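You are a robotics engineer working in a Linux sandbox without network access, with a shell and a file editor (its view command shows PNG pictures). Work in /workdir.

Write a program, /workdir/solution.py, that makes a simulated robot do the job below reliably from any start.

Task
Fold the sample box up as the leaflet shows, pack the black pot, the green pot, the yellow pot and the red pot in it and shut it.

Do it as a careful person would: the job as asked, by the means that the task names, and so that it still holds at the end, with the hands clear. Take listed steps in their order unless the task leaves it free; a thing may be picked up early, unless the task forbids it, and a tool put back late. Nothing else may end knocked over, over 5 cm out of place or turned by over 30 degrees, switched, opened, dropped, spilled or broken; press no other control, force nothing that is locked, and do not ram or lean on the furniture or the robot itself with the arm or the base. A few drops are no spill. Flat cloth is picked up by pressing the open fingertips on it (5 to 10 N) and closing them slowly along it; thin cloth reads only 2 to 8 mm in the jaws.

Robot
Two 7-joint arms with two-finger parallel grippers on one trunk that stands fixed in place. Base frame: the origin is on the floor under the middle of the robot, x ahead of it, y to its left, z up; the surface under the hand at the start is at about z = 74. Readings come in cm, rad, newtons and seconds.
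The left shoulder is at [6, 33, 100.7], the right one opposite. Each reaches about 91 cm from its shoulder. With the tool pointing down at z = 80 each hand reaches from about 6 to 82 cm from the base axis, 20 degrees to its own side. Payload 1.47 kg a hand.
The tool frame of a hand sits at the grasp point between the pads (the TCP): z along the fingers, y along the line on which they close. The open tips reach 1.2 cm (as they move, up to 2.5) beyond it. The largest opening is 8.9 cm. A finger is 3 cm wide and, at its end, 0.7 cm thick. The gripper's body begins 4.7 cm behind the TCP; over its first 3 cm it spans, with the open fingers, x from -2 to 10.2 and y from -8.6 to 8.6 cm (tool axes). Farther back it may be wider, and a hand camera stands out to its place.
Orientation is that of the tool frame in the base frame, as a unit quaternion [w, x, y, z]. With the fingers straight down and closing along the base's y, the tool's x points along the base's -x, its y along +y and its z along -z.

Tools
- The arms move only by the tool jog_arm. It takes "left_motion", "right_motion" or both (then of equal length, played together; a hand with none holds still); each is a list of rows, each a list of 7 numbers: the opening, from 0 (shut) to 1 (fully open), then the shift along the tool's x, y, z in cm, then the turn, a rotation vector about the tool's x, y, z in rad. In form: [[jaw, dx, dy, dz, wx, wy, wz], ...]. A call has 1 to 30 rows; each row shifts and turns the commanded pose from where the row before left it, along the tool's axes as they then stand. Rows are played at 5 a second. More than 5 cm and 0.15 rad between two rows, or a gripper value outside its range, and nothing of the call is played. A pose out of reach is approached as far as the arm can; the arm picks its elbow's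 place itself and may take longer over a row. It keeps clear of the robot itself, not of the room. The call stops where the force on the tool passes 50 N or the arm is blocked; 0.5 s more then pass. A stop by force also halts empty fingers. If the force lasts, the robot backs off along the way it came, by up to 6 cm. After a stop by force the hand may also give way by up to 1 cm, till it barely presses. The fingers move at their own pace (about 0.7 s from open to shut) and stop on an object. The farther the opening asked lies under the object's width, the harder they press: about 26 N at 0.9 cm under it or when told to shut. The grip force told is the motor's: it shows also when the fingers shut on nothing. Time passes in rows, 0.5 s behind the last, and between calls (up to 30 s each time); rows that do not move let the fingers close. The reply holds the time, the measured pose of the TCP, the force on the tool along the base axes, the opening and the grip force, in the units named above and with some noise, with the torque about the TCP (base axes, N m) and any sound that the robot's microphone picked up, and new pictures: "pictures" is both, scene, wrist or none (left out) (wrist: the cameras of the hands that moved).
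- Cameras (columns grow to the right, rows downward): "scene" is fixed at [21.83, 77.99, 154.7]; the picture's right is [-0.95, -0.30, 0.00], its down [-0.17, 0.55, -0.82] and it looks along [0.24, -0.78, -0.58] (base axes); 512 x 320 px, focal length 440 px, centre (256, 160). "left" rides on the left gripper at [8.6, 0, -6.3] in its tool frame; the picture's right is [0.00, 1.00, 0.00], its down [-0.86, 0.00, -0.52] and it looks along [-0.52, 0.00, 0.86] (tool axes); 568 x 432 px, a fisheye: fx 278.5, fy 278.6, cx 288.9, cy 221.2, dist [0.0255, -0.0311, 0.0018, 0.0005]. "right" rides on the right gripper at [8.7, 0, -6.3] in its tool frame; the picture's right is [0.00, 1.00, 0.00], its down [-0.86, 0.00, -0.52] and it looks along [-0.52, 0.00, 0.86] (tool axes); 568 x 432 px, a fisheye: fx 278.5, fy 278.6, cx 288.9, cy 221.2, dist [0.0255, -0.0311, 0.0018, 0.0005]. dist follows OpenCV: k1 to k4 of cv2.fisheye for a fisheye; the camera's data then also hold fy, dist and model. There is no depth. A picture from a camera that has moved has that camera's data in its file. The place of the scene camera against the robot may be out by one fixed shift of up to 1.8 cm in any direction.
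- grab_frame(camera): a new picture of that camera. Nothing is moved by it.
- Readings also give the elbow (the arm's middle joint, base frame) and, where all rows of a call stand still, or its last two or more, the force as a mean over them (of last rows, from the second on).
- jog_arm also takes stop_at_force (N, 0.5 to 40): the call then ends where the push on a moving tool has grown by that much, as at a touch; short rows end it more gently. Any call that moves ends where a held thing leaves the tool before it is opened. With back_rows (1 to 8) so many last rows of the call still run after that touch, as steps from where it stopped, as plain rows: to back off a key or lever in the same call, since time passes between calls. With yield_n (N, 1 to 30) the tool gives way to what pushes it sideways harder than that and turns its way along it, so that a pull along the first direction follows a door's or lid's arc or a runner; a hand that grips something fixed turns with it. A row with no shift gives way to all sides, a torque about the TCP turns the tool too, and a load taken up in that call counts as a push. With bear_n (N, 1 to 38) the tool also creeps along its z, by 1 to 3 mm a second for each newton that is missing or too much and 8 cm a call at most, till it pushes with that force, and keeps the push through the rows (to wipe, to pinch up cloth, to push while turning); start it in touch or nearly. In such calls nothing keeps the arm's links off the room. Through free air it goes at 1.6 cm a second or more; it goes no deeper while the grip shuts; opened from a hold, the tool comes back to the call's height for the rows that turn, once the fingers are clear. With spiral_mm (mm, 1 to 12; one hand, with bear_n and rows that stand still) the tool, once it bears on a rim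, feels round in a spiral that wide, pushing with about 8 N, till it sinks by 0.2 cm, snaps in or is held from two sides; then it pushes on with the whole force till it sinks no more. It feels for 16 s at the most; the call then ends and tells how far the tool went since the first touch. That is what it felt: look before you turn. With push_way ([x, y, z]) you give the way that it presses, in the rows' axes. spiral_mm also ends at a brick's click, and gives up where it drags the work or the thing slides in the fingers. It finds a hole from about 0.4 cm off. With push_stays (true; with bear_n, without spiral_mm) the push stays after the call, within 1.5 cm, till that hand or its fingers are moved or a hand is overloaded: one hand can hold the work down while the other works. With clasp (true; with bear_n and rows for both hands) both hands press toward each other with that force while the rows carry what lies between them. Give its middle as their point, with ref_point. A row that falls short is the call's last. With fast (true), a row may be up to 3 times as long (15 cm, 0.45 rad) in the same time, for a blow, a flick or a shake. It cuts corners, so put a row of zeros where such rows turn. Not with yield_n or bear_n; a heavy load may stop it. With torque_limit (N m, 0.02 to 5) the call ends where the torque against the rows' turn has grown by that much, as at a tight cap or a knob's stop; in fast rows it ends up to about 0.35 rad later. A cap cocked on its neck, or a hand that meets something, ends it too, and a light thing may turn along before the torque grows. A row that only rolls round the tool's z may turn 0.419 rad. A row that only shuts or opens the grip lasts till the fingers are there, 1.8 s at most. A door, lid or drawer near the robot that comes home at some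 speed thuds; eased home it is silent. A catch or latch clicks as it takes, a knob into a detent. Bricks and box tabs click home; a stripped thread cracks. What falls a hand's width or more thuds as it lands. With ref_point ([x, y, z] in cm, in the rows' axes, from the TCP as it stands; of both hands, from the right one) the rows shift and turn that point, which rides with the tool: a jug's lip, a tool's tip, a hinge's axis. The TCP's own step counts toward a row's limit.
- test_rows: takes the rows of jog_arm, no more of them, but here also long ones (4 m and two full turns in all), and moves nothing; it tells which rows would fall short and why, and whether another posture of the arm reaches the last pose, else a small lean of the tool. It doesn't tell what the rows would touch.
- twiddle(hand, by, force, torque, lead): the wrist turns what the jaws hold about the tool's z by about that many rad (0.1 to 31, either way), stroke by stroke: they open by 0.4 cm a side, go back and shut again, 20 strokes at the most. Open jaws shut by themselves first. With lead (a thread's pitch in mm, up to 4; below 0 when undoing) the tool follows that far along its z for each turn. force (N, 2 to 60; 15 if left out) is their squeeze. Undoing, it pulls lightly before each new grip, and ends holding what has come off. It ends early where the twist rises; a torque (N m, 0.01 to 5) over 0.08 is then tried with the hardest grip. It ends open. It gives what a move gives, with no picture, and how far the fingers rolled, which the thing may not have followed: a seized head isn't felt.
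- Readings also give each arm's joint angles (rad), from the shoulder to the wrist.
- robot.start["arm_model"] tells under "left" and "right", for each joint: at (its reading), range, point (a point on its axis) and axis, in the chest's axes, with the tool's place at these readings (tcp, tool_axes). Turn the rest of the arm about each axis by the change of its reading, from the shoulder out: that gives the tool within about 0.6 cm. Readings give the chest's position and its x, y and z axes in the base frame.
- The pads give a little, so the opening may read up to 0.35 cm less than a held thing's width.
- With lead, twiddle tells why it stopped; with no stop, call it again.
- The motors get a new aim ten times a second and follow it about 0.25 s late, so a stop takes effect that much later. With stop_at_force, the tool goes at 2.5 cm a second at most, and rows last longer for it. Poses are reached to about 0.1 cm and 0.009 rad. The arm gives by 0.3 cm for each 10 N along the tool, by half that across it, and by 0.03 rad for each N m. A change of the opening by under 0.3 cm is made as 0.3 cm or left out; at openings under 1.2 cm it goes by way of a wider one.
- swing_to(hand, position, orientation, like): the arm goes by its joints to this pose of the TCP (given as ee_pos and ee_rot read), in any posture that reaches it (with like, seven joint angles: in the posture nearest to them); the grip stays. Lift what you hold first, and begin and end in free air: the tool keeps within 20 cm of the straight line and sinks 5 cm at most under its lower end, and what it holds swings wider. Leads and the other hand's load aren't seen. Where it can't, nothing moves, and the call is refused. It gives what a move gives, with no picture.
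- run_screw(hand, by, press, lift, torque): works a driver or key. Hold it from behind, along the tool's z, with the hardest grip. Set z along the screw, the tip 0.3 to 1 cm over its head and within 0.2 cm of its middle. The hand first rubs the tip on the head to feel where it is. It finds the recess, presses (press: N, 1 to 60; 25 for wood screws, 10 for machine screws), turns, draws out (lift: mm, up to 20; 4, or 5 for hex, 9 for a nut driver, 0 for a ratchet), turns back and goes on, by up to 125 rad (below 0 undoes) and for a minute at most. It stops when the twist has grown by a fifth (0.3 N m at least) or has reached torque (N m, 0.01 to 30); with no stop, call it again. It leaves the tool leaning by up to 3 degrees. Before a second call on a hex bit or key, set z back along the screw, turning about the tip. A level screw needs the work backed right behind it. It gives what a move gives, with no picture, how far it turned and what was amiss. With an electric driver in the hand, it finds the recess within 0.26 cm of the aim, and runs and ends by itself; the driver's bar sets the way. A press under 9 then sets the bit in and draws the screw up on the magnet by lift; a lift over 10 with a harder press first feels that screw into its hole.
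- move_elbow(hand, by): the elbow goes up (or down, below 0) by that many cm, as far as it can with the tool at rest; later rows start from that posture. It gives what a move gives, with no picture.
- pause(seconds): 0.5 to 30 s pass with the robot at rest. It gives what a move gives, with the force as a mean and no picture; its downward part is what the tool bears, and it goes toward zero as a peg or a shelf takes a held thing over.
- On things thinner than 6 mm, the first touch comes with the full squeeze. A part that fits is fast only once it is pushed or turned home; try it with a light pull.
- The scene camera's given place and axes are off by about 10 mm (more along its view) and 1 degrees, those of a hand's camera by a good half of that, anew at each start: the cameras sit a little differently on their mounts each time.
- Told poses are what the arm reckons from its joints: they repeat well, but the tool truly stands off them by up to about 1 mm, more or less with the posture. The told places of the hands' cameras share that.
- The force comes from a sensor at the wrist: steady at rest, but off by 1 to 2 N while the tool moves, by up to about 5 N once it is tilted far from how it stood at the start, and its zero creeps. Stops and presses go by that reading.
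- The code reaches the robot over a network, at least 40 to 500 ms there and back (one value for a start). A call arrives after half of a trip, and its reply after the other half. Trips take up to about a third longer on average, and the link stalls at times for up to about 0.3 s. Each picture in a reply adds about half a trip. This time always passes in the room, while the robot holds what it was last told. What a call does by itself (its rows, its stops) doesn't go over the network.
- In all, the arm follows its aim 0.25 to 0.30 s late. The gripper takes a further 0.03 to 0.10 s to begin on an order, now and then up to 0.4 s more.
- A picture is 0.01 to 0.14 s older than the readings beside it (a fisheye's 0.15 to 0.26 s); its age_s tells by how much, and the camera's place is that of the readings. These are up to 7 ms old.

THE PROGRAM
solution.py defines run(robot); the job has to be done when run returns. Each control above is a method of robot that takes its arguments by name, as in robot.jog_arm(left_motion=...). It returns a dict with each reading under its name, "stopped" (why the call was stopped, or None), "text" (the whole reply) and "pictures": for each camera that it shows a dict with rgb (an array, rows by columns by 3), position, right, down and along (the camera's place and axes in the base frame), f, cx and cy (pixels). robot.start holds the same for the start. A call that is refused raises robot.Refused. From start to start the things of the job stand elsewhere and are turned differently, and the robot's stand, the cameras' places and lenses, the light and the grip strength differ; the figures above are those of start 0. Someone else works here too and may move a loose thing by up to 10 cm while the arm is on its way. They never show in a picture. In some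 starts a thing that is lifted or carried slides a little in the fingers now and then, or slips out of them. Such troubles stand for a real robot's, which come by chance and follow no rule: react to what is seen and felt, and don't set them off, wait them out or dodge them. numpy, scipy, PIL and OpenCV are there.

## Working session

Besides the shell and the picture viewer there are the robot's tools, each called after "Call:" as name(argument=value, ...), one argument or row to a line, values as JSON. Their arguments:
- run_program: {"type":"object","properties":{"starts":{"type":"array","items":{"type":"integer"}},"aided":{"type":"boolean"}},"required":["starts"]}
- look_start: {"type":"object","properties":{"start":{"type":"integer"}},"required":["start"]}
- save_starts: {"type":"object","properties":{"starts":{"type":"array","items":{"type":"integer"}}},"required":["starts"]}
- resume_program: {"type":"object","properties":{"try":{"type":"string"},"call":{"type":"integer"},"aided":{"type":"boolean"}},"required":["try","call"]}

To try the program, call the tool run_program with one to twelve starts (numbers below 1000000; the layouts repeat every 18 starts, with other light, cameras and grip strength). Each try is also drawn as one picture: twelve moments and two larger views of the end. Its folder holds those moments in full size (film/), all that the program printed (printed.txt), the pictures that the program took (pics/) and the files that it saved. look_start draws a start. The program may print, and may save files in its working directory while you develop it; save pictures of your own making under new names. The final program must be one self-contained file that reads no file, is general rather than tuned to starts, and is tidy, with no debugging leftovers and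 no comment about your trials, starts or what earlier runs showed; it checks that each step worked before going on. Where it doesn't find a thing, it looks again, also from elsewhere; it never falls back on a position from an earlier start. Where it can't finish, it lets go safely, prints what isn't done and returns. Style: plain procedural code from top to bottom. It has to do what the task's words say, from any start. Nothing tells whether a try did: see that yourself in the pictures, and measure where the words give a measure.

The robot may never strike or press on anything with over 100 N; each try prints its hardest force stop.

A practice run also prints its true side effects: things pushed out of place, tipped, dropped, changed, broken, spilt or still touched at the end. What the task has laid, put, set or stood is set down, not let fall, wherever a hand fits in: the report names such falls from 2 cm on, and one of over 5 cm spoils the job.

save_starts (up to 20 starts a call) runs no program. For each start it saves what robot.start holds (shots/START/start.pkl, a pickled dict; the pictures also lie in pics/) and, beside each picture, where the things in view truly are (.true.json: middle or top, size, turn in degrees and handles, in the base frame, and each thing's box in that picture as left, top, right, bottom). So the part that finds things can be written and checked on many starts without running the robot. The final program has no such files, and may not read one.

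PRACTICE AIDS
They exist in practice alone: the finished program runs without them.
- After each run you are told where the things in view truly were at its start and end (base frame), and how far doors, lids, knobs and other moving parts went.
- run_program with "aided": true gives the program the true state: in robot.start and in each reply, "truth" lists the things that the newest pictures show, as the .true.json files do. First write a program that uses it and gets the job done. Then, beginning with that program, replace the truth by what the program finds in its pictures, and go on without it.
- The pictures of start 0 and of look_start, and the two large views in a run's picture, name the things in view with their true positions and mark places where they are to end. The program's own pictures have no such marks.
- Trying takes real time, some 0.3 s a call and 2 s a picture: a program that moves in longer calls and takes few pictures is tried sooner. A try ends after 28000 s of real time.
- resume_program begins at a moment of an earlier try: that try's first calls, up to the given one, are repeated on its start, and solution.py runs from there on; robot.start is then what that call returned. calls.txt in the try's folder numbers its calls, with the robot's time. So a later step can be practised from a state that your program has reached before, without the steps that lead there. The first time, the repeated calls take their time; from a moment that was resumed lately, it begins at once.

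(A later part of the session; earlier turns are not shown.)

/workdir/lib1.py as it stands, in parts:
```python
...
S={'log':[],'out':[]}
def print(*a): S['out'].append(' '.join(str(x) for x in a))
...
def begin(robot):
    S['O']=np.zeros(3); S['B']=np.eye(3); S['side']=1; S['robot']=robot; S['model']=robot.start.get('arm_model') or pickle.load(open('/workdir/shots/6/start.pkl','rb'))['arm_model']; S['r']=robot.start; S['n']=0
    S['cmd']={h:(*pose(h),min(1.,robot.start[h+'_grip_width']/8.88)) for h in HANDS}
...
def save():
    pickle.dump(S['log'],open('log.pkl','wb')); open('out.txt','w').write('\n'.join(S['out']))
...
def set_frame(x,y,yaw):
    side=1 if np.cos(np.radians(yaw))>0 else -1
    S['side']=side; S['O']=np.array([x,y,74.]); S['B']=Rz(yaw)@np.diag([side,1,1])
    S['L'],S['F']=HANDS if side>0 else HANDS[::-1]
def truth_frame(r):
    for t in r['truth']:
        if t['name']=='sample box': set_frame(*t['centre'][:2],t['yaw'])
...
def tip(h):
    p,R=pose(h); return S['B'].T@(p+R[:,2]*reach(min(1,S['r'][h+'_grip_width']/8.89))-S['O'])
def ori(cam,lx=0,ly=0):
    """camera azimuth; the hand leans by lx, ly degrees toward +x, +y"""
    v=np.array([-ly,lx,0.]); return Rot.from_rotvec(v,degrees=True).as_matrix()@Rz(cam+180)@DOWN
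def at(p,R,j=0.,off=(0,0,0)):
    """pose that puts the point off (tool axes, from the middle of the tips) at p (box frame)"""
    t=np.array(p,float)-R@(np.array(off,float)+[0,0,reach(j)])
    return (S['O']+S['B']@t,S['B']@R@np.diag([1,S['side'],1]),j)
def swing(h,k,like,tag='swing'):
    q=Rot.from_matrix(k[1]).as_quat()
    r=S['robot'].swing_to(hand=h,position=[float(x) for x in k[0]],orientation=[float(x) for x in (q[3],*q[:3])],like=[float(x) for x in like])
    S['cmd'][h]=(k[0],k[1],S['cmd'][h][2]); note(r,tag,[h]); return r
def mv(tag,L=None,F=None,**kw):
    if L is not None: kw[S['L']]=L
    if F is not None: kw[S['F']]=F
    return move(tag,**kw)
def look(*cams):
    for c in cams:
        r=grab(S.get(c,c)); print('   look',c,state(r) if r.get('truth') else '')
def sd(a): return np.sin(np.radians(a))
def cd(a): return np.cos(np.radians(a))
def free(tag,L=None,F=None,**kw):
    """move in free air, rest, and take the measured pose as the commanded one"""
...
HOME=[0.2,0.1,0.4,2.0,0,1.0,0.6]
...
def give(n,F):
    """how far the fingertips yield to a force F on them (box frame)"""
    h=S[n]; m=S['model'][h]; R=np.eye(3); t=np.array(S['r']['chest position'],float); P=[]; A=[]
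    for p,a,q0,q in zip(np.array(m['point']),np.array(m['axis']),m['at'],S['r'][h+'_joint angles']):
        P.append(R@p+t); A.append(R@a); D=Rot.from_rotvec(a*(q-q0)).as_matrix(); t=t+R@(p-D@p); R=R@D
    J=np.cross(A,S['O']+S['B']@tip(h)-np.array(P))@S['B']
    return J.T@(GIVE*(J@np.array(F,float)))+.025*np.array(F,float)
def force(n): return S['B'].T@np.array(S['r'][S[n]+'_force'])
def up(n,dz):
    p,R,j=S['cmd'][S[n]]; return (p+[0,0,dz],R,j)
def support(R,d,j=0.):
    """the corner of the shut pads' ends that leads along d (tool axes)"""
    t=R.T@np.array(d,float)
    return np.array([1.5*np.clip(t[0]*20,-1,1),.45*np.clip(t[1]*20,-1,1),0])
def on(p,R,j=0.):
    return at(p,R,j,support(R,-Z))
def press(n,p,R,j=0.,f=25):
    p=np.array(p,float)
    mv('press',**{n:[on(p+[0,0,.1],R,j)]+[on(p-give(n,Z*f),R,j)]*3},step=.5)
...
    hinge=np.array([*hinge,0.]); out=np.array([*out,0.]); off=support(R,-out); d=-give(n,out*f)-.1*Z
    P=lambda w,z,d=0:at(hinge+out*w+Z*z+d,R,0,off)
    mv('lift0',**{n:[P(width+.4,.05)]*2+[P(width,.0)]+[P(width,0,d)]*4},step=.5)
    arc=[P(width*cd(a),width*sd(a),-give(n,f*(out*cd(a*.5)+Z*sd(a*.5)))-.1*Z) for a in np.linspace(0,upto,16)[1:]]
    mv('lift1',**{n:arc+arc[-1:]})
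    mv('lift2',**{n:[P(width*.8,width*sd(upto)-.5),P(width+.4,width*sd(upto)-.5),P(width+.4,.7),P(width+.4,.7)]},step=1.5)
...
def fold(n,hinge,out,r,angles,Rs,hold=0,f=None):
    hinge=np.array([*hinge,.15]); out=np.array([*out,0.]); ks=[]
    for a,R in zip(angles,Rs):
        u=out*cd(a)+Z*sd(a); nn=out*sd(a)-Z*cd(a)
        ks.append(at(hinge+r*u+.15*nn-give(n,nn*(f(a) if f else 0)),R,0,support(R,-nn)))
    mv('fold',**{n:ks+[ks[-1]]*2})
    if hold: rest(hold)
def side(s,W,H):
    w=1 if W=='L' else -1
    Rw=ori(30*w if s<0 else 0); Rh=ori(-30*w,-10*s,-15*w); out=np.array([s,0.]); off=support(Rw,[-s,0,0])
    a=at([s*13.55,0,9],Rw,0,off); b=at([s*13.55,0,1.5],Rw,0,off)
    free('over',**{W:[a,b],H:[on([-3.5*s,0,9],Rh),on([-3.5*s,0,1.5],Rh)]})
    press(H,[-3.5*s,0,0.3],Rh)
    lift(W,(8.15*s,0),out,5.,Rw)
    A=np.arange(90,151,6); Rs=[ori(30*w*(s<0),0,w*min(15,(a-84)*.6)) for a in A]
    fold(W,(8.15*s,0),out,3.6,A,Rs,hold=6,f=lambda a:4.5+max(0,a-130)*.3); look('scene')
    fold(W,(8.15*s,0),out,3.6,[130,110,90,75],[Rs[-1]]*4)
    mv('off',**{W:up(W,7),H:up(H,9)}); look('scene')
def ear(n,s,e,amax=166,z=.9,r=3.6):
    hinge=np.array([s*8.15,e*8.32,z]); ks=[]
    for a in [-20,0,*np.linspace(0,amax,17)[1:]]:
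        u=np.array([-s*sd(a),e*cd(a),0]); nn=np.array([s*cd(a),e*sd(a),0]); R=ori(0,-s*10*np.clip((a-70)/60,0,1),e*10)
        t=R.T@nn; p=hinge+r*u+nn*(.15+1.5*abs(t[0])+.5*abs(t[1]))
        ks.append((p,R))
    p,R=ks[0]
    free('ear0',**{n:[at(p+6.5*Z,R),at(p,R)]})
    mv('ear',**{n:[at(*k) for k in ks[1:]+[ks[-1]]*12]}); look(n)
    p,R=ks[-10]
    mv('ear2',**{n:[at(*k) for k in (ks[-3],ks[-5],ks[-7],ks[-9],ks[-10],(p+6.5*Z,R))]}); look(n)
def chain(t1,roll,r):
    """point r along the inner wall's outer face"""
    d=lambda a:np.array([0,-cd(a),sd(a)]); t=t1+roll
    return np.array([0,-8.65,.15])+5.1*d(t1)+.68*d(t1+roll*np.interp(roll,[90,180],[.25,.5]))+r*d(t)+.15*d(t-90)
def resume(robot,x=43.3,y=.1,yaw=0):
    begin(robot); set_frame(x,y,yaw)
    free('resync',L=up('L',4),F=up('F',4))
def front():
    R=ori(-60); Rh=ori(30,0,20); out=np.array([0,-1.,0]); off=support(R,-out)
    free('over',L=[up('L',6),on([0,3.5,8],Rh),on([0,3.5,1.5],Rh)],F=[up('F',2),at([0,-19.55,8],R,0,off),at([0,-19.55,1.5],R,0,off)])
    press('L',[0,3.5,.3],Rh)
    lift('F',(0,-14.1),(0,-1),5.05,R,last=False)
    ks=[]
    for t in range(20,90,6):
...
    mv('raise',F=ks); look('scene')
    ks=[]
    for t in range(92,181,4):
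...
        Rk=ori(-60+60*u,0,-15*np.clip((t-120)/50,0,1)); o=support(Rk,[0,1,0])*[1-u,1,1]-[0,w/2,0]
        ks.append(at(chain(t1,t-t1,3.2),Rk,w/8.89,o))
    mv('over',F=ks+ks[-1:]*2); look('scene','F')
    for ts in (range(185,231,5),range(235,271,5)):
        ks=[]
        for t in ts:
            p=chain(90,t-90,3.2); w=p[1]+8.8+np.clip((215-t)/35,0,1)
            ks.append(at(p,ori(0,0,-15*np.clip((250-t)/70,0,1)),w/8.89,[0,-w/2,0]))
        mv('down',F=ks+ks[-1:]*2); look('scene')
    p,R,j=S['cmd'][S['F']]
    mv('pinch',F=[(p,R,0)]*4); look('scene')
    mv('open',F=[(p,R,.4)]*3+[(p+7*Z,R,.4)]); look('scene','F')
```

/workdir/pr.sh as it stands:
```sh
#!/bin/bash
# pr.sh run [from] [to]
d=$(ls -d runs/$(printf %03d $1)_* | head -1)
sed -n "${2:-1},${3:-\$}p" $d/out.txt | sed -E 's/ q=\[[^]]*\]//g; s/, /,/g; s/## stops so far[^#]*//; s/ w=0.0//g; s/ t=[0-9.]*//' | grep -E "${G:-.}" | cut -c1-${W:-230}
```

View /workdir/tmp/a.png

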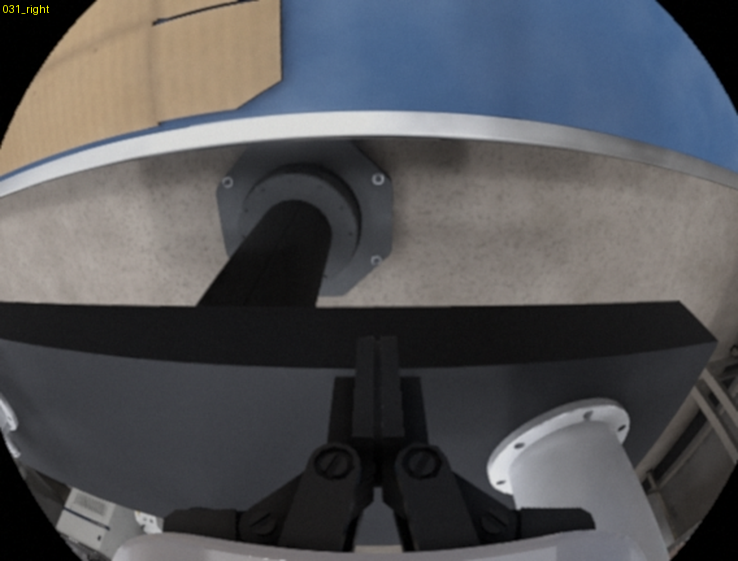

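```bash
cd /workdir; python3 - <<'E'
s=open('/workdir/lib1.py').read()
a=s.index("def lift("); b=s.index("def fold(")
s=s[:a]+'''def lift(n,hinge,out,width,R,f=11,upto=60,drop=1.4,last=True):
    hinge=np.array([*hinge,0.]); out=np.array([*out,0.]); off=support(R,-out)
    P=lambda w,z,d=0:at(hinge+out*w+Z*z+d,R,0,off)
    mv('feel',**{n:[P(width-1.5,.5)]+[P(width-1.5,.3,-give(n,6*Z))]*3},step=1)
    z0=tip(S[n])[2]-.2
    mv('lift0',**{n:[P(width-1.5,z0+.7),P(width+.5,z0+.7)]+[P(width+.5,z0)]*3},step=1)
    z1=2*z0-tip(S[n])[2]; d=-give(n,out*f)
    mv('lift0',**{n:[P(width+.5,z1),P(width+.1,z1),P(width-.3,z1)]+[P(width,z1,d)]*3},step=.5)
    arc=[P(width*cd(a),z0+width*sd(a),-give(n,f*(out*cd(a*.5)+Z*sd(a*.5)))) for a in np.linspace(0,upto,16)[1:]]
    mv('lift1',**{n:arc+arc[-1:]})
    assert force(n)@out>3
    mv('lift2',**{n:[P(width*.8,width*sd(upto)-.5),P(width+.4,width*sd(upto)-.5),P(width+.4,.7),P(width+.4,.7)]},step=1.5)
    if last: mv('lift3',**{n:[P(width*cd(a),max(.7,width*sd(a)-drop),-give(n,5*out)) for a in np.linspace(22,80,11)]})
'''+s[b:]
s=s.replace("Rw=ori(30*w if s<0 else 0);","Rw=ori(0);").replace("Rs=[ori(30*w*(s<0),0,","Rs=[ori(w*(s<0)*min(30,a-84),0,").replace("hold=6,f=","hold=20,f=")
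s=s.replace("R=ori(-60); Rh=ori(30,0,20)","R=ori(90); Rh=ori(30,0,20)")
s=s.replace("t1=.62*(t-20); ks.append(at(chain(t1,t-t1,4.72)-1.4*Z-give('F',3*out),R,0,off))","t1=.62*(t-20); ks.append(at(chain(t1,t-t1,4.72)-1.4*Z-give('F',3*out),R,0,off))")
s=s.replace("""        t1=min(90,.62*(t-20)); u=np.clip((t-92)/40,0,1); w=5.2*np.clip((t-130)/40,0,1)
        Rk=ori(-60+60*u,""","""        t1=min(90,.62*(t-20)); u=np.clip((t-92)/40,0,1); w=5.2*np.clip((t-130)/40,0,1)
        Rk=ori(90-90*u,""")
open('/workdir/lib1.py','w').write(s)
E
cat lib1.py > solution.py; cat >> solution.py <<'E'
def run(robot):
  try:
    begin(robot); truth_frame(robot.start); L,F=S['L'],S['F']
    swing(L,at([0,18,20],ori(0),0),HOME); swing(F,at([0,-18,20],ori(0),0),HOME)
    side(1,'F','L')
    mv('sw',L=at([0,14,12],ori(30,0,15)),F=at([0,-14,12],ori(-30,0,-15)))
    side(-1,'L','F')
    mv('sw',L=at([0,14,12],ori(30,0,15)),F=at([0,-14,12],ori(-30,0,-15)))
    R=ori(0,0,-20)
    free('over',F=[on([0,-4,8],R),on([0,-4,1.5],R)]); press('F',[0,-4,.3],R)
    for s in (1,-1): ear('L',s,1)
    R=ori(0,0,20)
    free('over',F=[up('F',9),at([0,-14,9],ori(0,0,-10))],L=[up('L',0),on([0,4,9],R),on([0,4,1.5],R)]); press('L',[0,4,.3],R)
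    for s in (1,-1): ear('F',s,-1)
    front()
  finally: save()
E
```

```text
(no output)
```

Call:
run_program(
  starts=[6],
  aided=true,
)

```text
start 6: the program crashed; ended at 24 s after 8 calls; force stops 0; side effects: sb box is still touched; picture: runs/021_start6/film.png
truly, at the start (base frame, cm): sample box middle [43.3, 0.1, 74.1], turned 0.0 degrees; black pot middle [64.6, 12.4, 75.2], turned 44.0 degrees; sample box inside top [43.3, 0.3, 74.3], turned 0.0 degrees; green pot middle [66.7, -5.2, 75.2], turned 45.0 degrees; yellow pot middle [63.0, -26.1, 75.2], turned 1.0 degrees; red pot middle [66.8, -14.3, 75.2], turned 59.0 degrees; sample box inner wall middle [43.3, -16.9, 74.1], turned to -0.0 degrees (shut 90.0, open 0.0); sample box wall top middle [43.3, -14.0, 74.1], turned to -0.0 degrees (shut 90.0, open 0.0); sample box front wall middle [43.3, -11.1, 74.1], turned to -0.0 degrees (shut 90.0, open 0.0); sample box left front ear middle [32.6, -11.1, 74.1], turned to -0.0 degrees (shut 90.0, open 0.0); sample box right front ear middle [54.0, -11.2, 74.1], turned to -0.0 degrees (shut 90.0, open 0.0); sample box left back ear middle [32.6, 11.3, 74.1], turned to 0.0 degrees (shut 90.0, open 0.0); sample box back wall middle [43.3, 11.3, 74.1], turned to -0.0 degrees (shut 90.0, open 0.0); sample box left lid wing middle [33.7, 22.4, 74.1], turned to 0.0 degrees (shut 90.0, open 0.0); sample box lid middle [43.4, 22.0, 74.1], turned to 0.0 degrees (shut 90.0, open 0.0); sample box left side middle [32.6, 0.1, 74.1], turned to -0.0 degrees (shut 90.0, open 0.0)
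truly, at the end (base frame, cm): sample box middle [43.3, 0.1, 74.1], turned 0.0 degrees; black pot middle [64.6, 12.4, 75.2], turned 44.0 degrees; sample box inside top [43.3, 0.3, 74.3], turned 0.0 degrees; green pot middle [66.7, -5.2, 75.2], turned 45.0 degrees; yellow pot middle [63.0, -26.1, 75.2], turned 1.0 degrees; red pot middle [66.8, -14.3, 75.2], turned 59.0 degrees; sample box right side middle [54.0, 0.1, 74.1], turned to 0.0 degrees (shut 90.0, open 0.0); sample box left side middle [32.6, 0.1, 74.1], turned to 0.1 degrees (shut 90.0, open 0.0); sample box back wall middle [43.3, 11.3, 74.1], turned to 0.1 degrees (shut 90.0, open 0.0); sample box front wall middle [43.3, -11.1, 74.1], turned to 0.0 degrees (shut 90.0, open 0.0); sample box right back ear middle [54.0, 11.3, 74.2], turned to 0.1 degrees (shut 90.0, open 0.0); sample box right front ear middle [54.0, -11.2, 74.2], turned to 0.0 degrees (shut 90.0, open 0.0); sample box left back ear middle [32.6, 11.3, 74.1], turned to 0.0 degrees (shut 90.0, open 0.0); sample box left front ear middle [32.6, -11.1, 74.2], turned to 0.0 degrees (shut 90.0, open 0.0); sample box wall top middle [43.2, -14.0, 74.2], turned to -0.0 degrees (shut 90.0, open 0.0); sample box inner wall middle [43.2, -16.9, 74.2], turned to -0.0 degrees (shut 90.0, open 0.0)
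truly, parts that move: sample box inner wall turns from 90 (shut) to 0 (open) degrees: -0 at the start, -0 to -0 on the way, -0 at the end; sample box wall top turns from 90 (shut) to 0 (open) degrees: -0 at the start, -0 to -0 on the way, -0 at the end; sample box front wall turns from 90 (shut) to 0 (open) degrees: -0 at the start, -0 to -0 on the way, 0 at the end; sample box left front ear turns from 90 (shut) to 0 (open) degrees: -0 at the start, -0 to -0 on the way, 0 at the end; sample box right front ear turns from 90 (shut) to 0 (open) degrees: -0 at the start, -0 to -0 on the way, 0 at the end; sample box left back ear turns from 90 (shut) to 0 (open) degrees: 0 at the start, 0 to 0 on the way, 0 at the end; sample box back wall turns from 90 (shut) to 0 (open) degrees: -0 at the start, -0 to 0.1 on the way, 0.1 at the end; sample box left lid wing turns from 90 (shut) to 0 (open) degrees: 0 at the start, 0 to 0 on the way, 0 at the end
Traceback (most recent call last):
  File "solution.py", line 222, in run
    side(1,'F','L')
    ~~~~^^^^^^^^^^^
  File "solution.py", line 171, in side
    lift(W,(8.15*s,0),out,5.,Rw)
    ~~~~^^^^^^^^^^^^^^^^^^^^^^^^
  File "solution.py", line 155, in lift
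    assert force(n)@out>3
           ^^^^^^^^^^^^^^
AssertionError
```

```bash
cd /workdir; G='look|feel|lift[01]|rest|raise|down|pinch|STOP|##| over . r' ./pr.sh 21
```

```text
5 feel | r tip=[13.08,-0.1,0.29] e=[0.11,0.03,0.5] 0.2 F=[-0.5,-1.1,7.5]
6 lift0 | r tip=[15.12,0.02,0.09] e=[-0.03,0.02,-0.0] 0.2 F=[0.0,-0.1,0.4]
7 lift0 | r tip=[14.73,-0.04,0.22] e=[0.87,-0.21,0.5] 1.5 F=[12.3,-0.1,0.7]
8 lift1 | r tip=[11.21,-0.01,3.67] e=[-0.02,-0.03,0.03] 0.2 F=[0.3,0.1,0.5]
```

```bash
cd /workdir; python3 - <<'E'
s=open('/workdir/lib1.py').read()
s=s.replace("d=-give(n,out*f)\n    mv('lift0',**{n:[P(width+.5,z1),P(width+.1,z1),P(width-.3,z1)]+[P(width,z1,d)]*3},step=.5)","d=-give(n,out*f)-.35*Z\n    mv('lift0',**{n:[P(width+.5,z1),P(width+.1,z1),P(width-.2,z1-.05)]+[P(width,z1,d)]*4},step=.5)")
s=s.replace("P(width*cd(a),z0+width*sd(a),","P(width*cd(a),z0-.3+width*sd(a),")
open('/workdir/lib1.py','w').write(s)
r=open('/workdir/solution.py').read()
open('/workdir/solution.py','w').write(s+r[r.index('def run('):])
E
```

```text
(no output)
```

Call:
run_program(
  starts=[6],
  aided=true,
)

```text
start 6: the program ran to its end; ended at 201 s after 78 calls; force stops 3, the hardest at 67 N; side effects: sb box is still touched; sb box left back ear is still touched; picture: runs/022_start6/film.png
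truly, at the start (base frame, cm): sample box middle [43.3, 0.1, 74.1], turned 0.0 degrees; black pot middle [64.6, 12.4, 75.2], turned 44.0 degrees; sample box inside top [43.3, 0.3, 74.3], turned 0.0 degrees; green pot middle [66.7, -5.2, 75.2], turned 45.0 degrees; yellow pot middle [63.0, -26.1, 75.2], turned 1.0 degrees; red pot middle [66.8, -14.3, 75.2], turned 59.0 degrees; sample box inner wall middle [43.3, -16.9, 74.1], turned to -0.0 degrees (shut 90.0, open 0.0); sample box wall top middle [43.3, -14.0, 74.1], turned to -0.0 degrees (shut 90.0, open 0.0); sample box front wall middle [43.3, -11.1, 74.1], turned to -0.0 degrees (shut 90.0, open 0.0); sample box left front ear middle [32.6, -11.1, 74.1], turned to -0.0 degrees (shut 90.0, open 0.0); sample box right front ear middle [54.0, -11.2, 74.1], turned to -0.0 degrees (shut 90.0, open 0.0); sample box left back ear middle [32.6, 11.3, 74.1], turned to 0.0 degrees (shut 90.0, open 0.0); sample box back wall middle [43.3, 11.3, 74.1], turned to -0.0 degrees (shut 90.0, open 0.0); sample box left lid wing middle [33.7, 22.4, 74.1], turned to 0.0 degrees (shut 90.0, open 0.0); sample box lid middle [43.4, 22.0, 74.1], turned to 0.0 degrees (shut 90.0, open 0.0); sample box left side middle [32.6, 0.1, 74.1], turned to -0.0 degrees (shut 90.0, open 0.0)
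truly, at the end (base frame, cm): sample box middle [43.3, 0.2, 74.1], turned 0.0 degrees; black pot middle [64.6, 12.4, 75.2], turned 44.0 degrees; sample box inside top [43.3, 0.4, 74.3], turned 0.0 degrees; green pot middle [66.7, -5.2, 75.2], turned 45.0 degrees; yellow pot middle [63.0, -26.1, 75.2], turned 1.0 degrees; red pot middle [66.8, -14.3, 75.2], turned 59.0 degrees; sample box left back ear middle [38.1, 8.6, 76.6], turned to 90.4 degrees (shut 90.0, open 0.0); sample box left side middle [35.3, 0.3, 76.7], turned to 92.0 degrees (shut 90.0, open 0.0); sample box back wall middle [43.4, 11.5, 74.1], turned to 0.2 degrees (shut 90.0, open 0.0); sample box right back ear middle [49.0, 8.5, 77.1], turned to 90.3 degrees (shut 90.0, open 0.0); sample box right front ear middle [48.9, -8.0, 77.1], turned to 91.2 degrees (shut 90.0, open 0.0); sample box right side middle [51.8, 0.2, 76.7], turned to 82.1 degrees (shut 90.0, open 0.0); sample box left front ear middle [36.6, -10.6, 76.7], turned to 29.2 degrees (shut 90.0, open 0.0); sample box front wall middle [43.3, -11.0, 74.2], turned to 0.8 degrees (shut 90.0, open 0.0); sample box wall top middle [43.3, -13.9, 74.2], turned to -0.6 degrees (shut 90.0, open 0.0); sample box inner wall middle [43.3, -16.5, 75.3], turned to 25.3 degrees (shut 90.0, open 0.0)
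truly, parts that move: sample box inner wall turns from 90 (shut) to 0 (open) degrees: -0 at the start, -0.1 to 57 on the way, 25.3 at the end; sample box wall top turns from 90 (shut) to 0 (open) degrees: -0 at the start, -0.6 to 8.8 on the way, -0.6 at the end; sample box front wall turns from 90 (shut) to 0 (open) degrees: -0 at the start, -0.2 to 0.9 on the way, 0.8 at the end; sample box left front ear turns from 90 (shut) to 0 (open) degrees: -0 at the start, -35.9 to 51.3 on the way, 29.2 at the end; sample box right front ear turns from 90 (shut) to 0 (open) degrees: -0 at the start, -27.9 to 162.1 on the way, 91.2 at the end; sample box left back ear turns from 90 (shut) to 0 (open) degrees: 0 at the start, -35.9 to 165 on the way, 90.4 at the end; sample box back wall turns from 90 (shut) to 0 (open) degrees: -0 at the start, -0.1 to 0.2 on the way, 0.2 at the end; sample box left lid wing turns from 90 (shut) to 0 (open) degrees: 0 at the start, 0 to 0 on the way, 0 at the end
```

```bash
cd /workdir; G='look|lift[01]|rest|raise|down|pinch|STOP|##| over . r' ./pr.sh 22
```

```text
6 lift0 | r tip=[15.17,0.0,0.18] e=[0.02,-0.0,0.09] 0.2 F=[-0.1,0.0,0.5]
7 lift0 | r tip=[14.75,-0.07,0.02] e=[0.89,-0.25,0.74] 1.2 F=[10.1,-0.9,4.7]
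8 lift1 | r tip=[12.28,-0.09,4.44] e=[1.0,-0.13,1.1] 1.4 F=[10.9,-0.4,10.5]
12 rest | r tip=[6.59,0.29,2.28] e=[0.61,-0.03,0.95] 1.0 F=[5.5,-1.5,11.4]
   look scene sR=147 eRF=-28 eRB=-28 box=[-0.1,0.0,0.1],0.0,0
   look scene sR=88 eRF=-13 eRB=-13 box=[-0.1,0.0,0.1],0.0,0
19 lift0 | l tip=[-15.13,0.09,0.15] e=[0.02,0.09,0.02] 0.5 F=[-0.2,0.2,-0.1]
20 lift0 | l tip=[-14.79,0.01,0.07] e=[-0.85,0.08,0.09] 0.9 F=[-16.0,4.3,10.6]
21 lift1 | l tip=[-12.06,0.03,4.61] e=[-0.44,-0.02,0.53] 0.3 F=[-13.3,4.3,15.5]
25 rest | l tip=[-6.51,-0.34,2.28] e=[-0.05,-0.15,0.47] 0.4 F=[-5.9,-0.6,9.9]
   look scene sR=88 sL=148 eRF=-13 eLF=-36 eRB=-13 eLB=-36 box=[0.1,0.0,0.1],0.0,0
   look scene sR=88 sL=89 eRF=-13 eLF=-17 eRB=-13 eLB=-17 box=[0.1,0.0,0.2],0.0,0
29 over | r tip=[-0.01,-3.66,1.63] e=[-0.01,-0.08,-0.02] 0.3 F=[0.6,-0.3,0.5]
   look L sR=84 sL=89 eRF=-13 eLF=-17 eRB=161 eLB=-17 box=[0.1,0.0,0.1],0.0,0
   look L sR=84 sL=89 eRF=-13 eLF=-17 eRB=90 box=[0.1,0.0,0.1],0.0,0
   look L sR=84 sL=84 eRF=-13 eLF=-17 eRB=90 eLB=165 box=[0.1,0.0,0.1],0.0,0
   look L sR=84 sL=84 eRF=-13 eLF=-17 eRB=90 eLB=93 box=[0.1,0.0,0.1],0.0,0
   look F sR=82 sL=84 eRF=162 eLF=-17 eRB=90 eLB=93 box=[0.1,0.0,0.1],0.0,0
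   look F sR=82 sL=84 eRF=91 eLF=-17 eRB=90 eLB=93 box=[0.1,0.0,0.1],0.0,0
42 ear0 | r tip=[-11.04,-11.27,4.86] e=[0.0,0.0,0.0] 0.0 F=[0.1,-0.7,0.4] STOP row 8 (right hand): the force on the tool passed its limit at 50 N (t 
43 ear | r tip=[-9.24,-11.33,5.05] e=[0.0,0.0,0.0] 0.0 F=[-0.6,-2.3,4.2] STOP row 3 (right hand): the force on the tool passed its limit at 67 N (t 
   look F sR=82 sL=90 eRF=91 eLF=1 eRB=90 eLB=93 fw=1 box=[0.1,-0.1,0.2],-1.0,0
44 ear2 | r tip=[-6.31,-9.02,5.03] e=[0.0,0.0,0.0] 0.0 F=[-0.5,-1.1,3.7] STOP row 3 (right hand): the force on the tool passed its limit at 52 N (t 
   look F sR=82 sL=92 eRF=91 eLF=51 eRB=90 eLB=93 box=[0.1,-0.1,0.1],-1.0,0
48 lift0 | r tip=[-0.03,-21.16,0.06] e=[-0.02,-0.02,-0.01] 0.5 F=[0.1,-0.2,0.9] 
49 lift0 | r tip=[0.08,-20.81,0.0] e=[0.04,-0.78,0.19] 1.0 F=[-1.8,-14.7,7.3] 
50 lift1 | r tip=[0.15,-17.92,4.4] e=[0.26,-0.31,0.46] 0.4 F=[-1.2,-8.4,11.4] 
52 raise | r tip=[0.04,-14.7,7.34] e=[0.03,0.03,-0.0] 0.1 F=[-0.1,-0.2,0.6] 
   look scene sR=82 sL=92 eRF=91 eLF=29 eRB=90 eLB=90 fw=1 iw=25 box=[0.1,0.1,0.1],0.0,0
53 over | r tip=[0.06,-8.18,5.95] e=[0.06,-0.03,-0.03] 0.2 F=[-0.7,-0.6,0.6] w=4.91 
54 over | r tip=[0.04,-8.13,5.23] e=[0.03,0.01,-0.01] 0.2 F=[0.2,-0.4,0.7] w=5.23 
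   look scene sR=82 sL=92 eRF=91 eLF=29 eRB=90 eLB=90 fw=1 iw=25 box=[0.0,0.1,0.1],0.0,0
   look F sR=82 sL=92 eRF=91 eLF=29 eRB=90 eLB=90 fw=1 iw=25 box=[0.0,0.1,0.1],0.0,0
55 down | r tip=[0.1,-7.4,3.22] e=[0.09,-0.05,0.03] 0.3 F=[-0.1,-0.4,1.1] w=3.0 
   look scene sR=82 sL=92 eRF=91 eLF=29 eRB=90 eLB=90 fw=1 iw=25 box=[0.0,0.1,0.1],0.0,0
56 down | r tip=[0.09,-8.28,2.07] e=[0.08,0.02,0.02] 0.3 F=[-0.1,-0.1,0.7] w=0.9 
   look scene sR=82 sL=92 eRF=91 eLF=29 eRB=90 eLB=90 fw=1 iw=25 box=[0.0,0.1,0.1],0.0,0
57 pinch | r tip=[0.06,-8.28,2.13] e=[0.06,0.02,0.03] 0.3 F=[-0.3,-0.2,0.8] 
   look scene sR=82 sL=92 eRF=91 eLF=29 eRB=90 eLB=90 fw=1 iw=25 box=[0.0,0.1,0.1],0.0,0
   look scene sR=82 sL=92 eRF=91 eLF=29 eRB=90 eLB=90 fw=1 iw=25 box=[0.0,0.1,0.1],0.0,0
   look F sR=82 sL=92 eRF=91 eLF=29 eRB=90 eLB=90 fw=1 iw=25 box=[0.0,0.1,0.1],0.0,0
```

```bash
cd /workdir; cat > cn.py <<'E'
import sys,glob,pickle
d=sorted(glob.glob(f'runs/{int(sys.argv[1]):03d}_*'))[0]
L=pickle.load(open(d+'/log.pkl','rb')); C=open(d+'/calls.txt').read().strip().split('\n')
C=[c for c in C if c[0].isdigit()]; n0=int(C[-1].split()[0])-len(L)
print(' '.join(f'{n0+i+1}:{l[0]}' for i,l in enumerate(L) if l[0]!='grab'))
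E
python3 cn.py 22; python3 - <<'E'
s=open('/workdir/lib1.py').read()
s=s.replace("for a in [-20,0,*np.linspace(0,amax,17)[1:]]:","for a in [-45,-20,0,*np.linspace(0,amax,17)[1:]]:")
s=s.replace("free('ear0',**{n:[at(p+6.5*Z,R),at(p,R)]})","free('ear0',**{n:[at(p+6.5*Z,R)]+[at(p+z*Z,R) for z in (5,3.5,1.5,0)]})")
a=s.index("    ks=[]\n    for t in range(20,90,6)"); b=s.index("    mv('raise'")
s=s[:a]+'''    ks=[]
    for t in range(20,90,6):
        t1=max(0,.8*(t-62)); p=chain(t1,t-t1,4.72); p[2]=max(.7,p[2]-1.6); ks.append(at(p-give('F',4*out),R,0,off))
'''+s[b:]
s=s.replace("t1=min(90,.62*(t-20)); u=","t1=min(90,.8*(t-62)); u=")
open('/workdir/lib1.py','w').write(s)
E
cat lib1.py > solution.py; cat >> solution.py <<'E'
def run(robot):
  try:
    resume(robot); L,F=S['L'],S['F']
    R=ori(0,0,20)
    free('over',L=on([0,4,1.5],R)); press('L',[0,4,.3],R)
    ear('F',-1,-1)
    front()
  finally: save()
E
```

```text
1:swing 2:swing 3:over 4:press 5:feel 6:lift0 7:lift0 8:lift1 9:lift2 10:lift3 11:fold 12:rest 14:fold 15:off 17:sw 18:over 19:press 20:feel 21:lift0 22:lift0 23:lift1 24:lift2 25:lift3 26:fold 27:rest 29:fold 30:off 32:sw 33:over 34:press 35:ear0 36:ear 38:ear2 40:ear0 41:ear 43:ear2 45:over 46:press 47:ear0 48:ear 50:ear2 52:ear0 53:ear 55:ear2 57:over 58:press 59:feel 60:lift0 61:lift0 62:lift1 63:lift2 64:raise 66:over 67:over 70:down 72:down 74:pinch 76:open
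```

Call:
resume_program(
  try="022_start6",
  call=51,
  aided=true,
)

```text
start 6: the program ran to its end; ended at 213 s after 30 calls; force stops 0; side effects: sb box is still touched; sb box left back ear is still touched; picture: runs/023_start6/film.png
truly, at the start (base frame, cm): sample box middle [43.3, 0.1, 74.1], turned 0.0 degrees; black pot middle [64.6, 12.4, 75.2], turned 44.0 degrees; sample box inside top [43.3, 0.3, 74.3], turned 0.0 degrees; green pot middle [66.7, -5.2, 75.2], turned 45.0 degrees; yellow pot middle [63.0, -26.1, 75.2], turned 1.0 degrees; red pot middle [66.8, -14.3, 75.2], turned 59.0 degrees; sample box inner wall middle [43.3, -16.9, 74.1], turned to -0.0 degrees (shut 90.0, open 0.0); sample box wall top middle [43.3, -14.0, 74.1], turned to -0.0 degrees (shut 90.0, open 0.0); sample box front wall middle [43.3, -11.1, 74.1], turned to -0.0 degrees (shut 90.0, open 0.0); sample box left front ear middle [32.6, -11.1, 74.1], turned to -0.0 degrees (shut 90.0, open 0.0); sample box right front ear middle [54.0, -11.2, 74.1], turned to -0.0 degrees (shut 90.0, open 0.0); sample box left back ear middle [32.6, 11.3, 74.1], turned to 0.0 degrees (shut 90.0, open 0.0); sample box back wall middle [43.3, 11.3, 74.1], turned to -0.0 degrees (shut 90.0, open 0.0); sample box left lid wing middle [33.7, 22.4, 74.1], turned to 0.0 degrees (shut 90.0, open 0.0); sample box lid middle [43.4, 22.0, 74.1], turned to 0.0 degrees (shut 90.0, open 0.0); sample box left side middle [32.6, 0.1, 74.1], turned to -0.0 degrees (shut 90.0, open 0.0)
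truly, at the end (base frame, cm): sample box middle [43.2, 0.3, 74.1], turned 0.0 degrees; black pot middle [64.6, 12.4, 75.2], turned 44.0 degrees; sample box inside top [43.2, 0.4, 74.3], turned 0.0 degrees; green pot middle [66.7, -5.2, 75.2], turned 45.0 degrees; yellow pot middle [63.0, -26.1, 75.2], turned 1.0 degrees; red pot middle [66.8, -14.3, 75.2], turned 59.0 degrees; sample box inner wall middle [43.3, -9.5, 80.1], turned to 69.2 degrees (shut 90.0, open 0.0); sample box left back ear middle [37.8, 8.5, 76.7], turned to 91.4 degrees (shut 90.0, open 0.0); sample box wall top middle [43.3, -11.6, 78.5], turned to 28.3 degrees (shut 90.0, open 0.0); sample box right back ear middle [48.5, 8.6, 76.8], turned to 90.4 degrees (shut 90.0, open 0.0); sample box left side middle [35.0, 0.2, 76.7], turned to 89.2 degrees (shut 90.0, open 0.0); sample box back wall middle [43.1, 11.5, 74.1], turned to 0.2 degrees (shut 90.0, open 0.0); sample box front wall middle [43.3, -10.0, 76.2], turned to 51.9 degrees (shut 90.0, open 0.0); sample box right side middle [51.5, 0.3, 76.7], turned to 87.7 degrees (shut 90.0, open 0.0); sample box right front ear middle [48.6, -8.1, 76.8], turned to 88.5 degrees (shut 90.0, open 0.0); sample box left front ear middle [38.0, -8.1, 76.7], turned to 89.6 degrees (shut 90.0, open 0.0)
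truly, parts that move: sample box inner wall turns from 90 (shut) to 0 (open) degrees: -0 at the start, -0 to 121.2 on the way, 69.2 at the end; sample box wall top turns from 90 (shut) to 0 (open) degrees: -0 at the start, -0 to 58.3 on the way, 28.3 at the end; sample box front wall turns from 90 (shut) to 0 (open) degrees: -0 at the start, -0 to 90.6 on the way, 51.9 at the end; sample box left front ear turns from 90 (shut) to 0 (open) degrees: -0 at the start, -35.9 to 163 on the way, 89.6 at the end; sample box right front ear turns from 90 (shut) to 0 (open) degrees: -0 at the start, -27.9 to 162.1 on the way, 88.5 at the end; sample box left back ear turns from 90 (shut) to 0 (open) degrees: 0 at the start, -35.9 to 165 on the way, 91.4 at the end; sample box back wall turns from 90 (shut) to 0 (open) degrees: -0 at the start, -0 to 0.2 on the way, 0.2 at the end; sample box left lid wing turns from 90 (shut) to 0 (open) degrees: 0 at the start, 0 to 0 on the way, 0 at the end
```

```bash
cd /workdir; G='look|raise|down|pinch|STOP|##| over . r' ./pr.sh 23
```

```text
   look F sR=82 sL=85 eRF=91 eLF=163 eRB=90 eLB=93 box=[0.1,0.0,0.1],0.0,0
   look F sR=82 sL=85 eRF=91 eLF=92 eRB=90 eLB=93 box=[0.1,0.0,0.1],0.0,0
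14 raise | r tip=[0.06,-15.9,5.34] e=[0.06,-0.11,-0.01] 0.7 F=[-1.6,-3.0,1.0]
   look scene sR=82 sL=89 eRF=91 eLF=92 eRB=90 eLB=92 fw=18 wt=14 iw=55 box=[-0.1,0.2,0.1],0.0,0
15 over | r tip=[0.11,-8.62,6.13] e=[0.11,0.04,0.15] 0.0 F=[-1.8,-1.1,4.6] w=5.03
16 over | r tip=[0.1,-8.06,5.49] e=[0.1,0.07,0.27] 0.1 F=[-1.4,-0.8,5.8] w=5.07
   look scene sR=82 sL=89 eRF=92 eLF=92 eRB=90 eLB=92 fw=91 wt=15 iw=69 box=[-0.1,0.2,0.1],0.0,0
   look F sR=82 sL=89 eRF=92 eLF=92 eRB=90 eLB=92 fw=91 wt=15 iw=69 box=[-0.1,0.2,0.1],0.0,0
17 down | r tip=[0.16,-7.14,4.11] e=[0.15,0.21,0.91] 0.3 F=[-5.5,-2.0,18.2] w=3.16
   look scene sR=83 sL=89 eRF=91 eLF=92 eRB=90 eLB=92 fw=90 wt=17 iw=112 box=[-0.1,0.2,0.1],0.0,0
18 down | r tip=[0.22,-7.87,3.47] e=[0.2,0.42,1.44] 0.7 F=[-8.6,-1.8,28.5] w=1.6
   look scene sR=86 sL=89 eRF=90 eLF=90 eRB=90 eLB=91 fw=90 wt=43 iw=118 box=[-0.1,0.2,0.1],0.0,0
19 pinch | r tip=[0.29,-8.12,2.6] e=[0.28,0.19,0.55] 0.3 F=[-0.4,-0.5,11.6] w=0.94
   look scene sR=88 sL=89 eRF=90 eLF=90 eRB=90 eLB=91 fw=90 wt=58 iw=121 box=[-0.1,0.2,0.1],0.0,0
   look scene sR=88 sL=89 eRF=88 eLF=90 eRB=90 eLB=91 fw=52 wt=28 iw=69 box=[-0.1,0.2,0.1],0.0,0
   look F sR=88 sL=89 eRF=88 eLF=90 eRB=90 eLB=91 fw=52 wt=28 iw=69 box=[-0.1,0.2,0.1],0.0,0
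```

```bash
cd /workdir; python3 - <<'E'
s=open('/workdir/lib1.py').read()
s=s[:s.index("def chain(")]+'''def square(n,s,y,R):
    off=support(R,[-s,0,0]); P=lambda x,z:at([s*x,y,z],R,0,off)
    free('sq',**{n:[P(10.5,7.5),P(10.5,5.5),P(10.5,3.5)]})
    mv('sq',**{n:[P(9.5,3.5),P(8.8,3.5),P(8.3,3.5)]+[P(8.0,3.5)]*3+[P(9.5,3.5),P(9.5,7.5)]}); look(n)
def chain(t1,wt,iw,r):
    """point r along the inner wall's outer face"""
    d=lambda a:np.array([0,-cd(a),sd(a)]); t=t1+wt+iw
    return np.array([0,-8.65,.15])+5.1*d(t1)+.68*d(t1+wt)+r*d(t)+.15*d(t-90)
def resume(robot,x=43.3,y=.1,yaw=0):
    begin(robot); set_frame(x,y,yaw)
    free('resync',L=up('L',4),F=up('F',4))
def front(r=1.6):
    R=ori(90); out=np.array([0,-1.,0]); off=support(R,-out)
    free('over',F=[up('F',2),at([0,-17.6,8],R,0,off),at([0,-17.6,1.5],R,0,off)])
    lift('F',(0,-14.1),(0,-1),5.05,R,last=False)
    ks=[]
    for t in range(20,90,6):
        t1=max(0,1.2*(t-56)); p=chain(t1,8,t-t1-8,4.72); p[2]=max(.7,p[2]-np.interp(t,[65,88],[1.8,4.72-r])); ks.append(at(p-give('F',4*out),R,0,off))
    mv('raise',F=ks); look('scene')
    for ts in (range(92,138,5),range(142,183,5)):
        ks=[]
        for t in ts:
            t1=min(90,t-48); wt=np.interp(t,[138,270],[10,90]); u=np.clip((t-92)/40,0,1); w=3.6*np.clip((t-135)/40,0,1)
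            Rk=ori(90-90*u,0,-15*np.clip((t-100)/50,0,1)); o=support(Rk,[0,1,0])-[0,w/2,0]
            nn=np.array([0,-sd(t),-cd(t)])
            ks.append(at(chain(t1,wt,t-t1-wt,r)-give('F',nn*np.interp(t,[130,145],[3,10])),Rk,w/8.89,o))
        mv('over',F=ks+ks[-1:]*2); look('scene')
    for ts in (range(185,231,5),range(235,271,5)):
        ks=[]
        for t in ts:
            wt=np.interp(t,[138,270],[10,90]); p=chain(90,wt,t-90-wt,r); w=p[1]+8.8+np.clip((215-t)/35,0,1)
            ks.append(at(p-give('F',10*Z),ori(0,0,-15*np.clip((250-t)/70,0,1)),w/8.89,[0,-w/2,0]))
        mv('down',F=ks+ks[-1:]*2); look('scene')
    p,R,j=S['cmd'][S['F']]
    mv('pinch',F=[(p,R,0)]*4); look('scene')
    mv('pinch',F=[(p-Z*z,R,0) for z in (.2,.4,.6,.8,.8,.8)]); look('scene')
    mv('open',F=[(p,R,.4)]*3+[(p+7*Z,R,.4)]); look('scene')
'''
open('/workdir/lib1.py','w').write(s)
E
cat lib1.py > solution.py; cat >> solution.py <<'E'
def run(robot):
  try:
    resume(robot); L,F=S['L'],S['F']
    R=ori(0,0,20)
    free('over',L=on([0,3,1.5],R)); press('L',[0,3,.3],R)
    ear('F',-1,-1)
    for s in (-1,1): square('F',s,-6,ori(0,0,-15))
    front()
  finally: save()
E
```

```text
(no output)
```

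Call:
resume_program(
  try="022_start6",
  call=51,
  aided=true,
)

```text
start 6: the program ran to its end; ended at 221 s after 36 calls; force stops 0; side effects: sb box is still touched; picture: runs/024_start6/film.png
truly, at the start (base frame, cm): sample box middle [43.3, 0.1, 74.1], turned 0.0 degrees; black pot middle [64.6, 12.4, 75.2], turned 44.0 degrees; sample box inside top [43.3, 0.3, 74.3], turned 0.0 degrees; green pot middle [66.7, -5.2, 75.2], turned 45.0 degrees; yellow pot middle [63.0, -26.1, 75.2], turned 1.0 degrees; red pot middle [66.8, -14.3, 75.2], turned 59.0 degrees; sample box inner wall middle [43.3, -16.9, 74.1], turned to -0.0 degrees (shut 90.0, open 0.0); sample box wall top middle [43.3, -14.0, 74.1], turned to -0.0 degrees (shut 90.0, open 0.0); sample box front wall middle [43.3, -11.1, 74.1], turned to -0.0 degrees (shut 90.0, open 0.0); sample box left front ear middle [32.6, -11.1, 74.1], turned to -0.0 degrees (shut 90.0, open 0.0); sample box right front ear middle [54.0, -11.2, 74.1], turned to -0.0 degrees (shut 90.0, open 0.0); sample box left back ear middle [32.6, 11.3, 74.1], turned to 0.0 degrees (shut 90.0, open 0.0); sample box back wall middle [43.3, 11.3, 74.1], turned to -0.0 degrees (shut 90.0, open 0.0); sample box left lid wing middle [33.7, 22.4, 74.1], turned to 0.0 degrees (shut 90.0, open 0.0); sample box lid middle [43.4, 22.0, 74.1], turned to 0.0 degrees (shut 90.0, open 0.0); sample box left side middle [32.6, 0.1, 74.1], turned to -0.0 degrees (shut 90.0, open 0.0)
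truly, at the end (base frame, cm): sample box middle [43.4, 0.1, 74.1], turned 0.0 degrees; black pot middle [64.6, 12.4, 75.2], turned 44.0 degrees; sample box inside top [43.4, 0.3, 74.3], turned 0.0 degrees; green pot middle [66.7, -5.2, 75.2], turned 45.0 degrees; yellow pot middle [63.0, -26.1, 75.2], turned 1.0 degrees; red pot middle [66.8, -14.3, 75.2], turned 59.0 degrees; sample box inner wall middle [43.3, -10.2, 80.4], turned to 73.7 degrees (shut 90.0, open 0.0); sample box left back ear middle [38.1, 8.3, 76.7], turned to 92.8 degrees (shut 90.0, open 0.0); sample box right back ear middle [48.8, 8.4, 76.8], turned to 90.4 degrees (shut 90.0, open 0.0); sample box back wall middle [43.4, 11.4, 74.1], turned to 0.1 degrees (shut 90.0, open 0.0); sample box left side middle [35.2, 0.2, 76.7], turned to 89.2 degrees (shut 90.0, open 0.0); sample box wall top middle [43.3, -11.9, 78.4], turned to 12.9 degrees (shut 90.0, open 0.0); sample box right side middle [51.6, 0.1, 76.7], turned to 88.1 degrees (shut 90.0, open 0.0); sample box front wall middle [43.3, -10.1, 76.1], turned to 51.1 degrees (shut 90.0, open 0.0); sample box left front ear middle [38.1, -8.2, 76.7], turned to 89.6 degrees (shut 90.0, open 0.0); sample box right front ear middle [48.7, -8.3, 76.8], turned to 88.6 degrees (shut 90.0, open 0.0)
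truly, parts that move: sample box inner wall turns from 90 (shut) to 0 (open) degrees: -0 at the start, -0 to 125.8 on the way, 73.7 at the end; sample box wall top turns from 90 (shut) to 0 (open) degrees: -0 at the start, -0 to 32.4 on the way, 12.9 at the end; sample box front wall turns from 90 (shut) to 0 (open) degrees: -0 at the start, -0.2 to 90.5 on the way, 51.1 at the end; sample box left front ear turns from 90 (shut) to 0 (open) degrees: -0 at the start, -17.4 to 163.5 on the way, 89.6 at the end; sample box right front ear turns from 90 (shut) to 0 (open) degrees: -0 at the start, -0 to 91.3 on the way, 88.6 at the end; sample box left back ear turns from 90 (shut) to 0 (open) degrees: 0 at the start, 0 to 92.9 on the way, 92.8 at the end; sample box back wall turns from 90 (shut) to 0 (open) degrees: -0 at the start, -0 to 0.1 on the way, 0.1 at the end; sample box left lid wing turns from 90 (shut) to 0 (open) degrees: 0 at the start, 0 to 0 on the way, 0 at the end
```

```bash
cd /workdir; G='look|raise|down|pinch|STOP|##| over . r' ./pr.sh 24
```

```text
   look F sR=82 sL=85 eRF=91 eLF=164 eRB=90 eLB=93 box=[0.1,0.0,0.1],0.0,0
   look F sR=82 sL=85 eRF=91 eLF=92 eRB=90 eLB=93 box=[0.1,0.0,0.1],0.0,0
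   look F sR=82 sL=89 eRF=91 eLF=92 eRB=90 eLB=93 box=[0.1,0.0,0.1],0.0,0
   look F sR=88 sL=89 eRF=91 eLF=92 eRB=90 eLB=93 box=[0.1,0.0,0.1],0.0,0
11 over | r tip=[-0.04,-19.1,1.47] e=[-0.04,0.01,-0.03] 0.3 F=[0.1,-0.2,0.9]
17 raise | r tip=[-0.0,-15.11,5.4] e=[-0.01,-0.09,0.07] 0.5 F=[-0.3,-4.4,2.0]
   look scene sR=88 sL=89 eRF=91 eLF=92 eRB=90 eLB=93 fw=23 wt=13 iw=62 box=[0.1,0.0,0.1],0.0,0
18 over | r tip=[-0.18,-7.84,6.9] e=[-0.05,0.05,0.08] 0.4 F=[-1.4,-1.4,3.7] w=0.16
   look scene sR=88 sL=89 eRF=91 eLF=92 eRB=90 eLB=93 fw=74 wt=11 iw=73 box=[0.1,0.0,0.1],0.0,0
19 over | r tip=[-0.11,-8.93,5.01] e=[0.16,0.04,0.3] 0.5 F=[0.2,-2.2,6.7] w=3.47
   look scene sR=88 sL=89 eRF=91 eLF=92 eRB=90 eLB=93 fw=71 wt=11 iw=105 box=[0.1,0.0,0.1],0.0,0
20 down | r tip=[-0.05,-7.68,4.53] e=[0.23,0.26,0.76] 0.5 F=[-2.8,-0.5,15.0] w=2.3
   look scene sR=88 sL=89 eRF=91 eLF=92 eRB=90 eLB=93 fw=90 wt=12 iw=120 box=[0.1,0.0,0.1],0.0,0
21 down | r tip=[-0.04,-7.9,4.48] e=[0.23,0.54,1.42] 0.5 F=[-7.3,0.9,27.0] w=2.38
   look scene sR=88 sL=89 eRF=91 eLF=92 eRB=90 eLB=93 fw=89 wt=13 iw=126 box=[0.1,0.0,0.1],0.0,0
22 pinch | r tip=[-0.03,-7.91,4.48] e=[0.24,0.53,1.42] 0.5 F=[-7.1,0.9,26.8] w=2.38
   look scene sR=88 sL=89 eRF=91 eLF=92 eRB=90 eLB=93 fw=89 wt=13 iw=126 box=[0.1,0.0,0.1],0.0,0
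23 pinch | r tip=[-0.03,-7.87,3.64] e=[0.25,0.58,1.36] 0.5 F=[-5.0,-0.1,24.7] w=3.0
   look scene sR=88 sL=89 eRF=91 eLF=92 eRB=90 eLB=93 fw=90 wt=32 iw=121 box=[0.1,0.0,0.1],0.0,0
   look scene sR=88 sL=89 eRF=89 eLF=90 eRB=90 eLB=93 fw=51 wt=13 iw=74 box=[0.1,0.0,0.1],0.0,0
```

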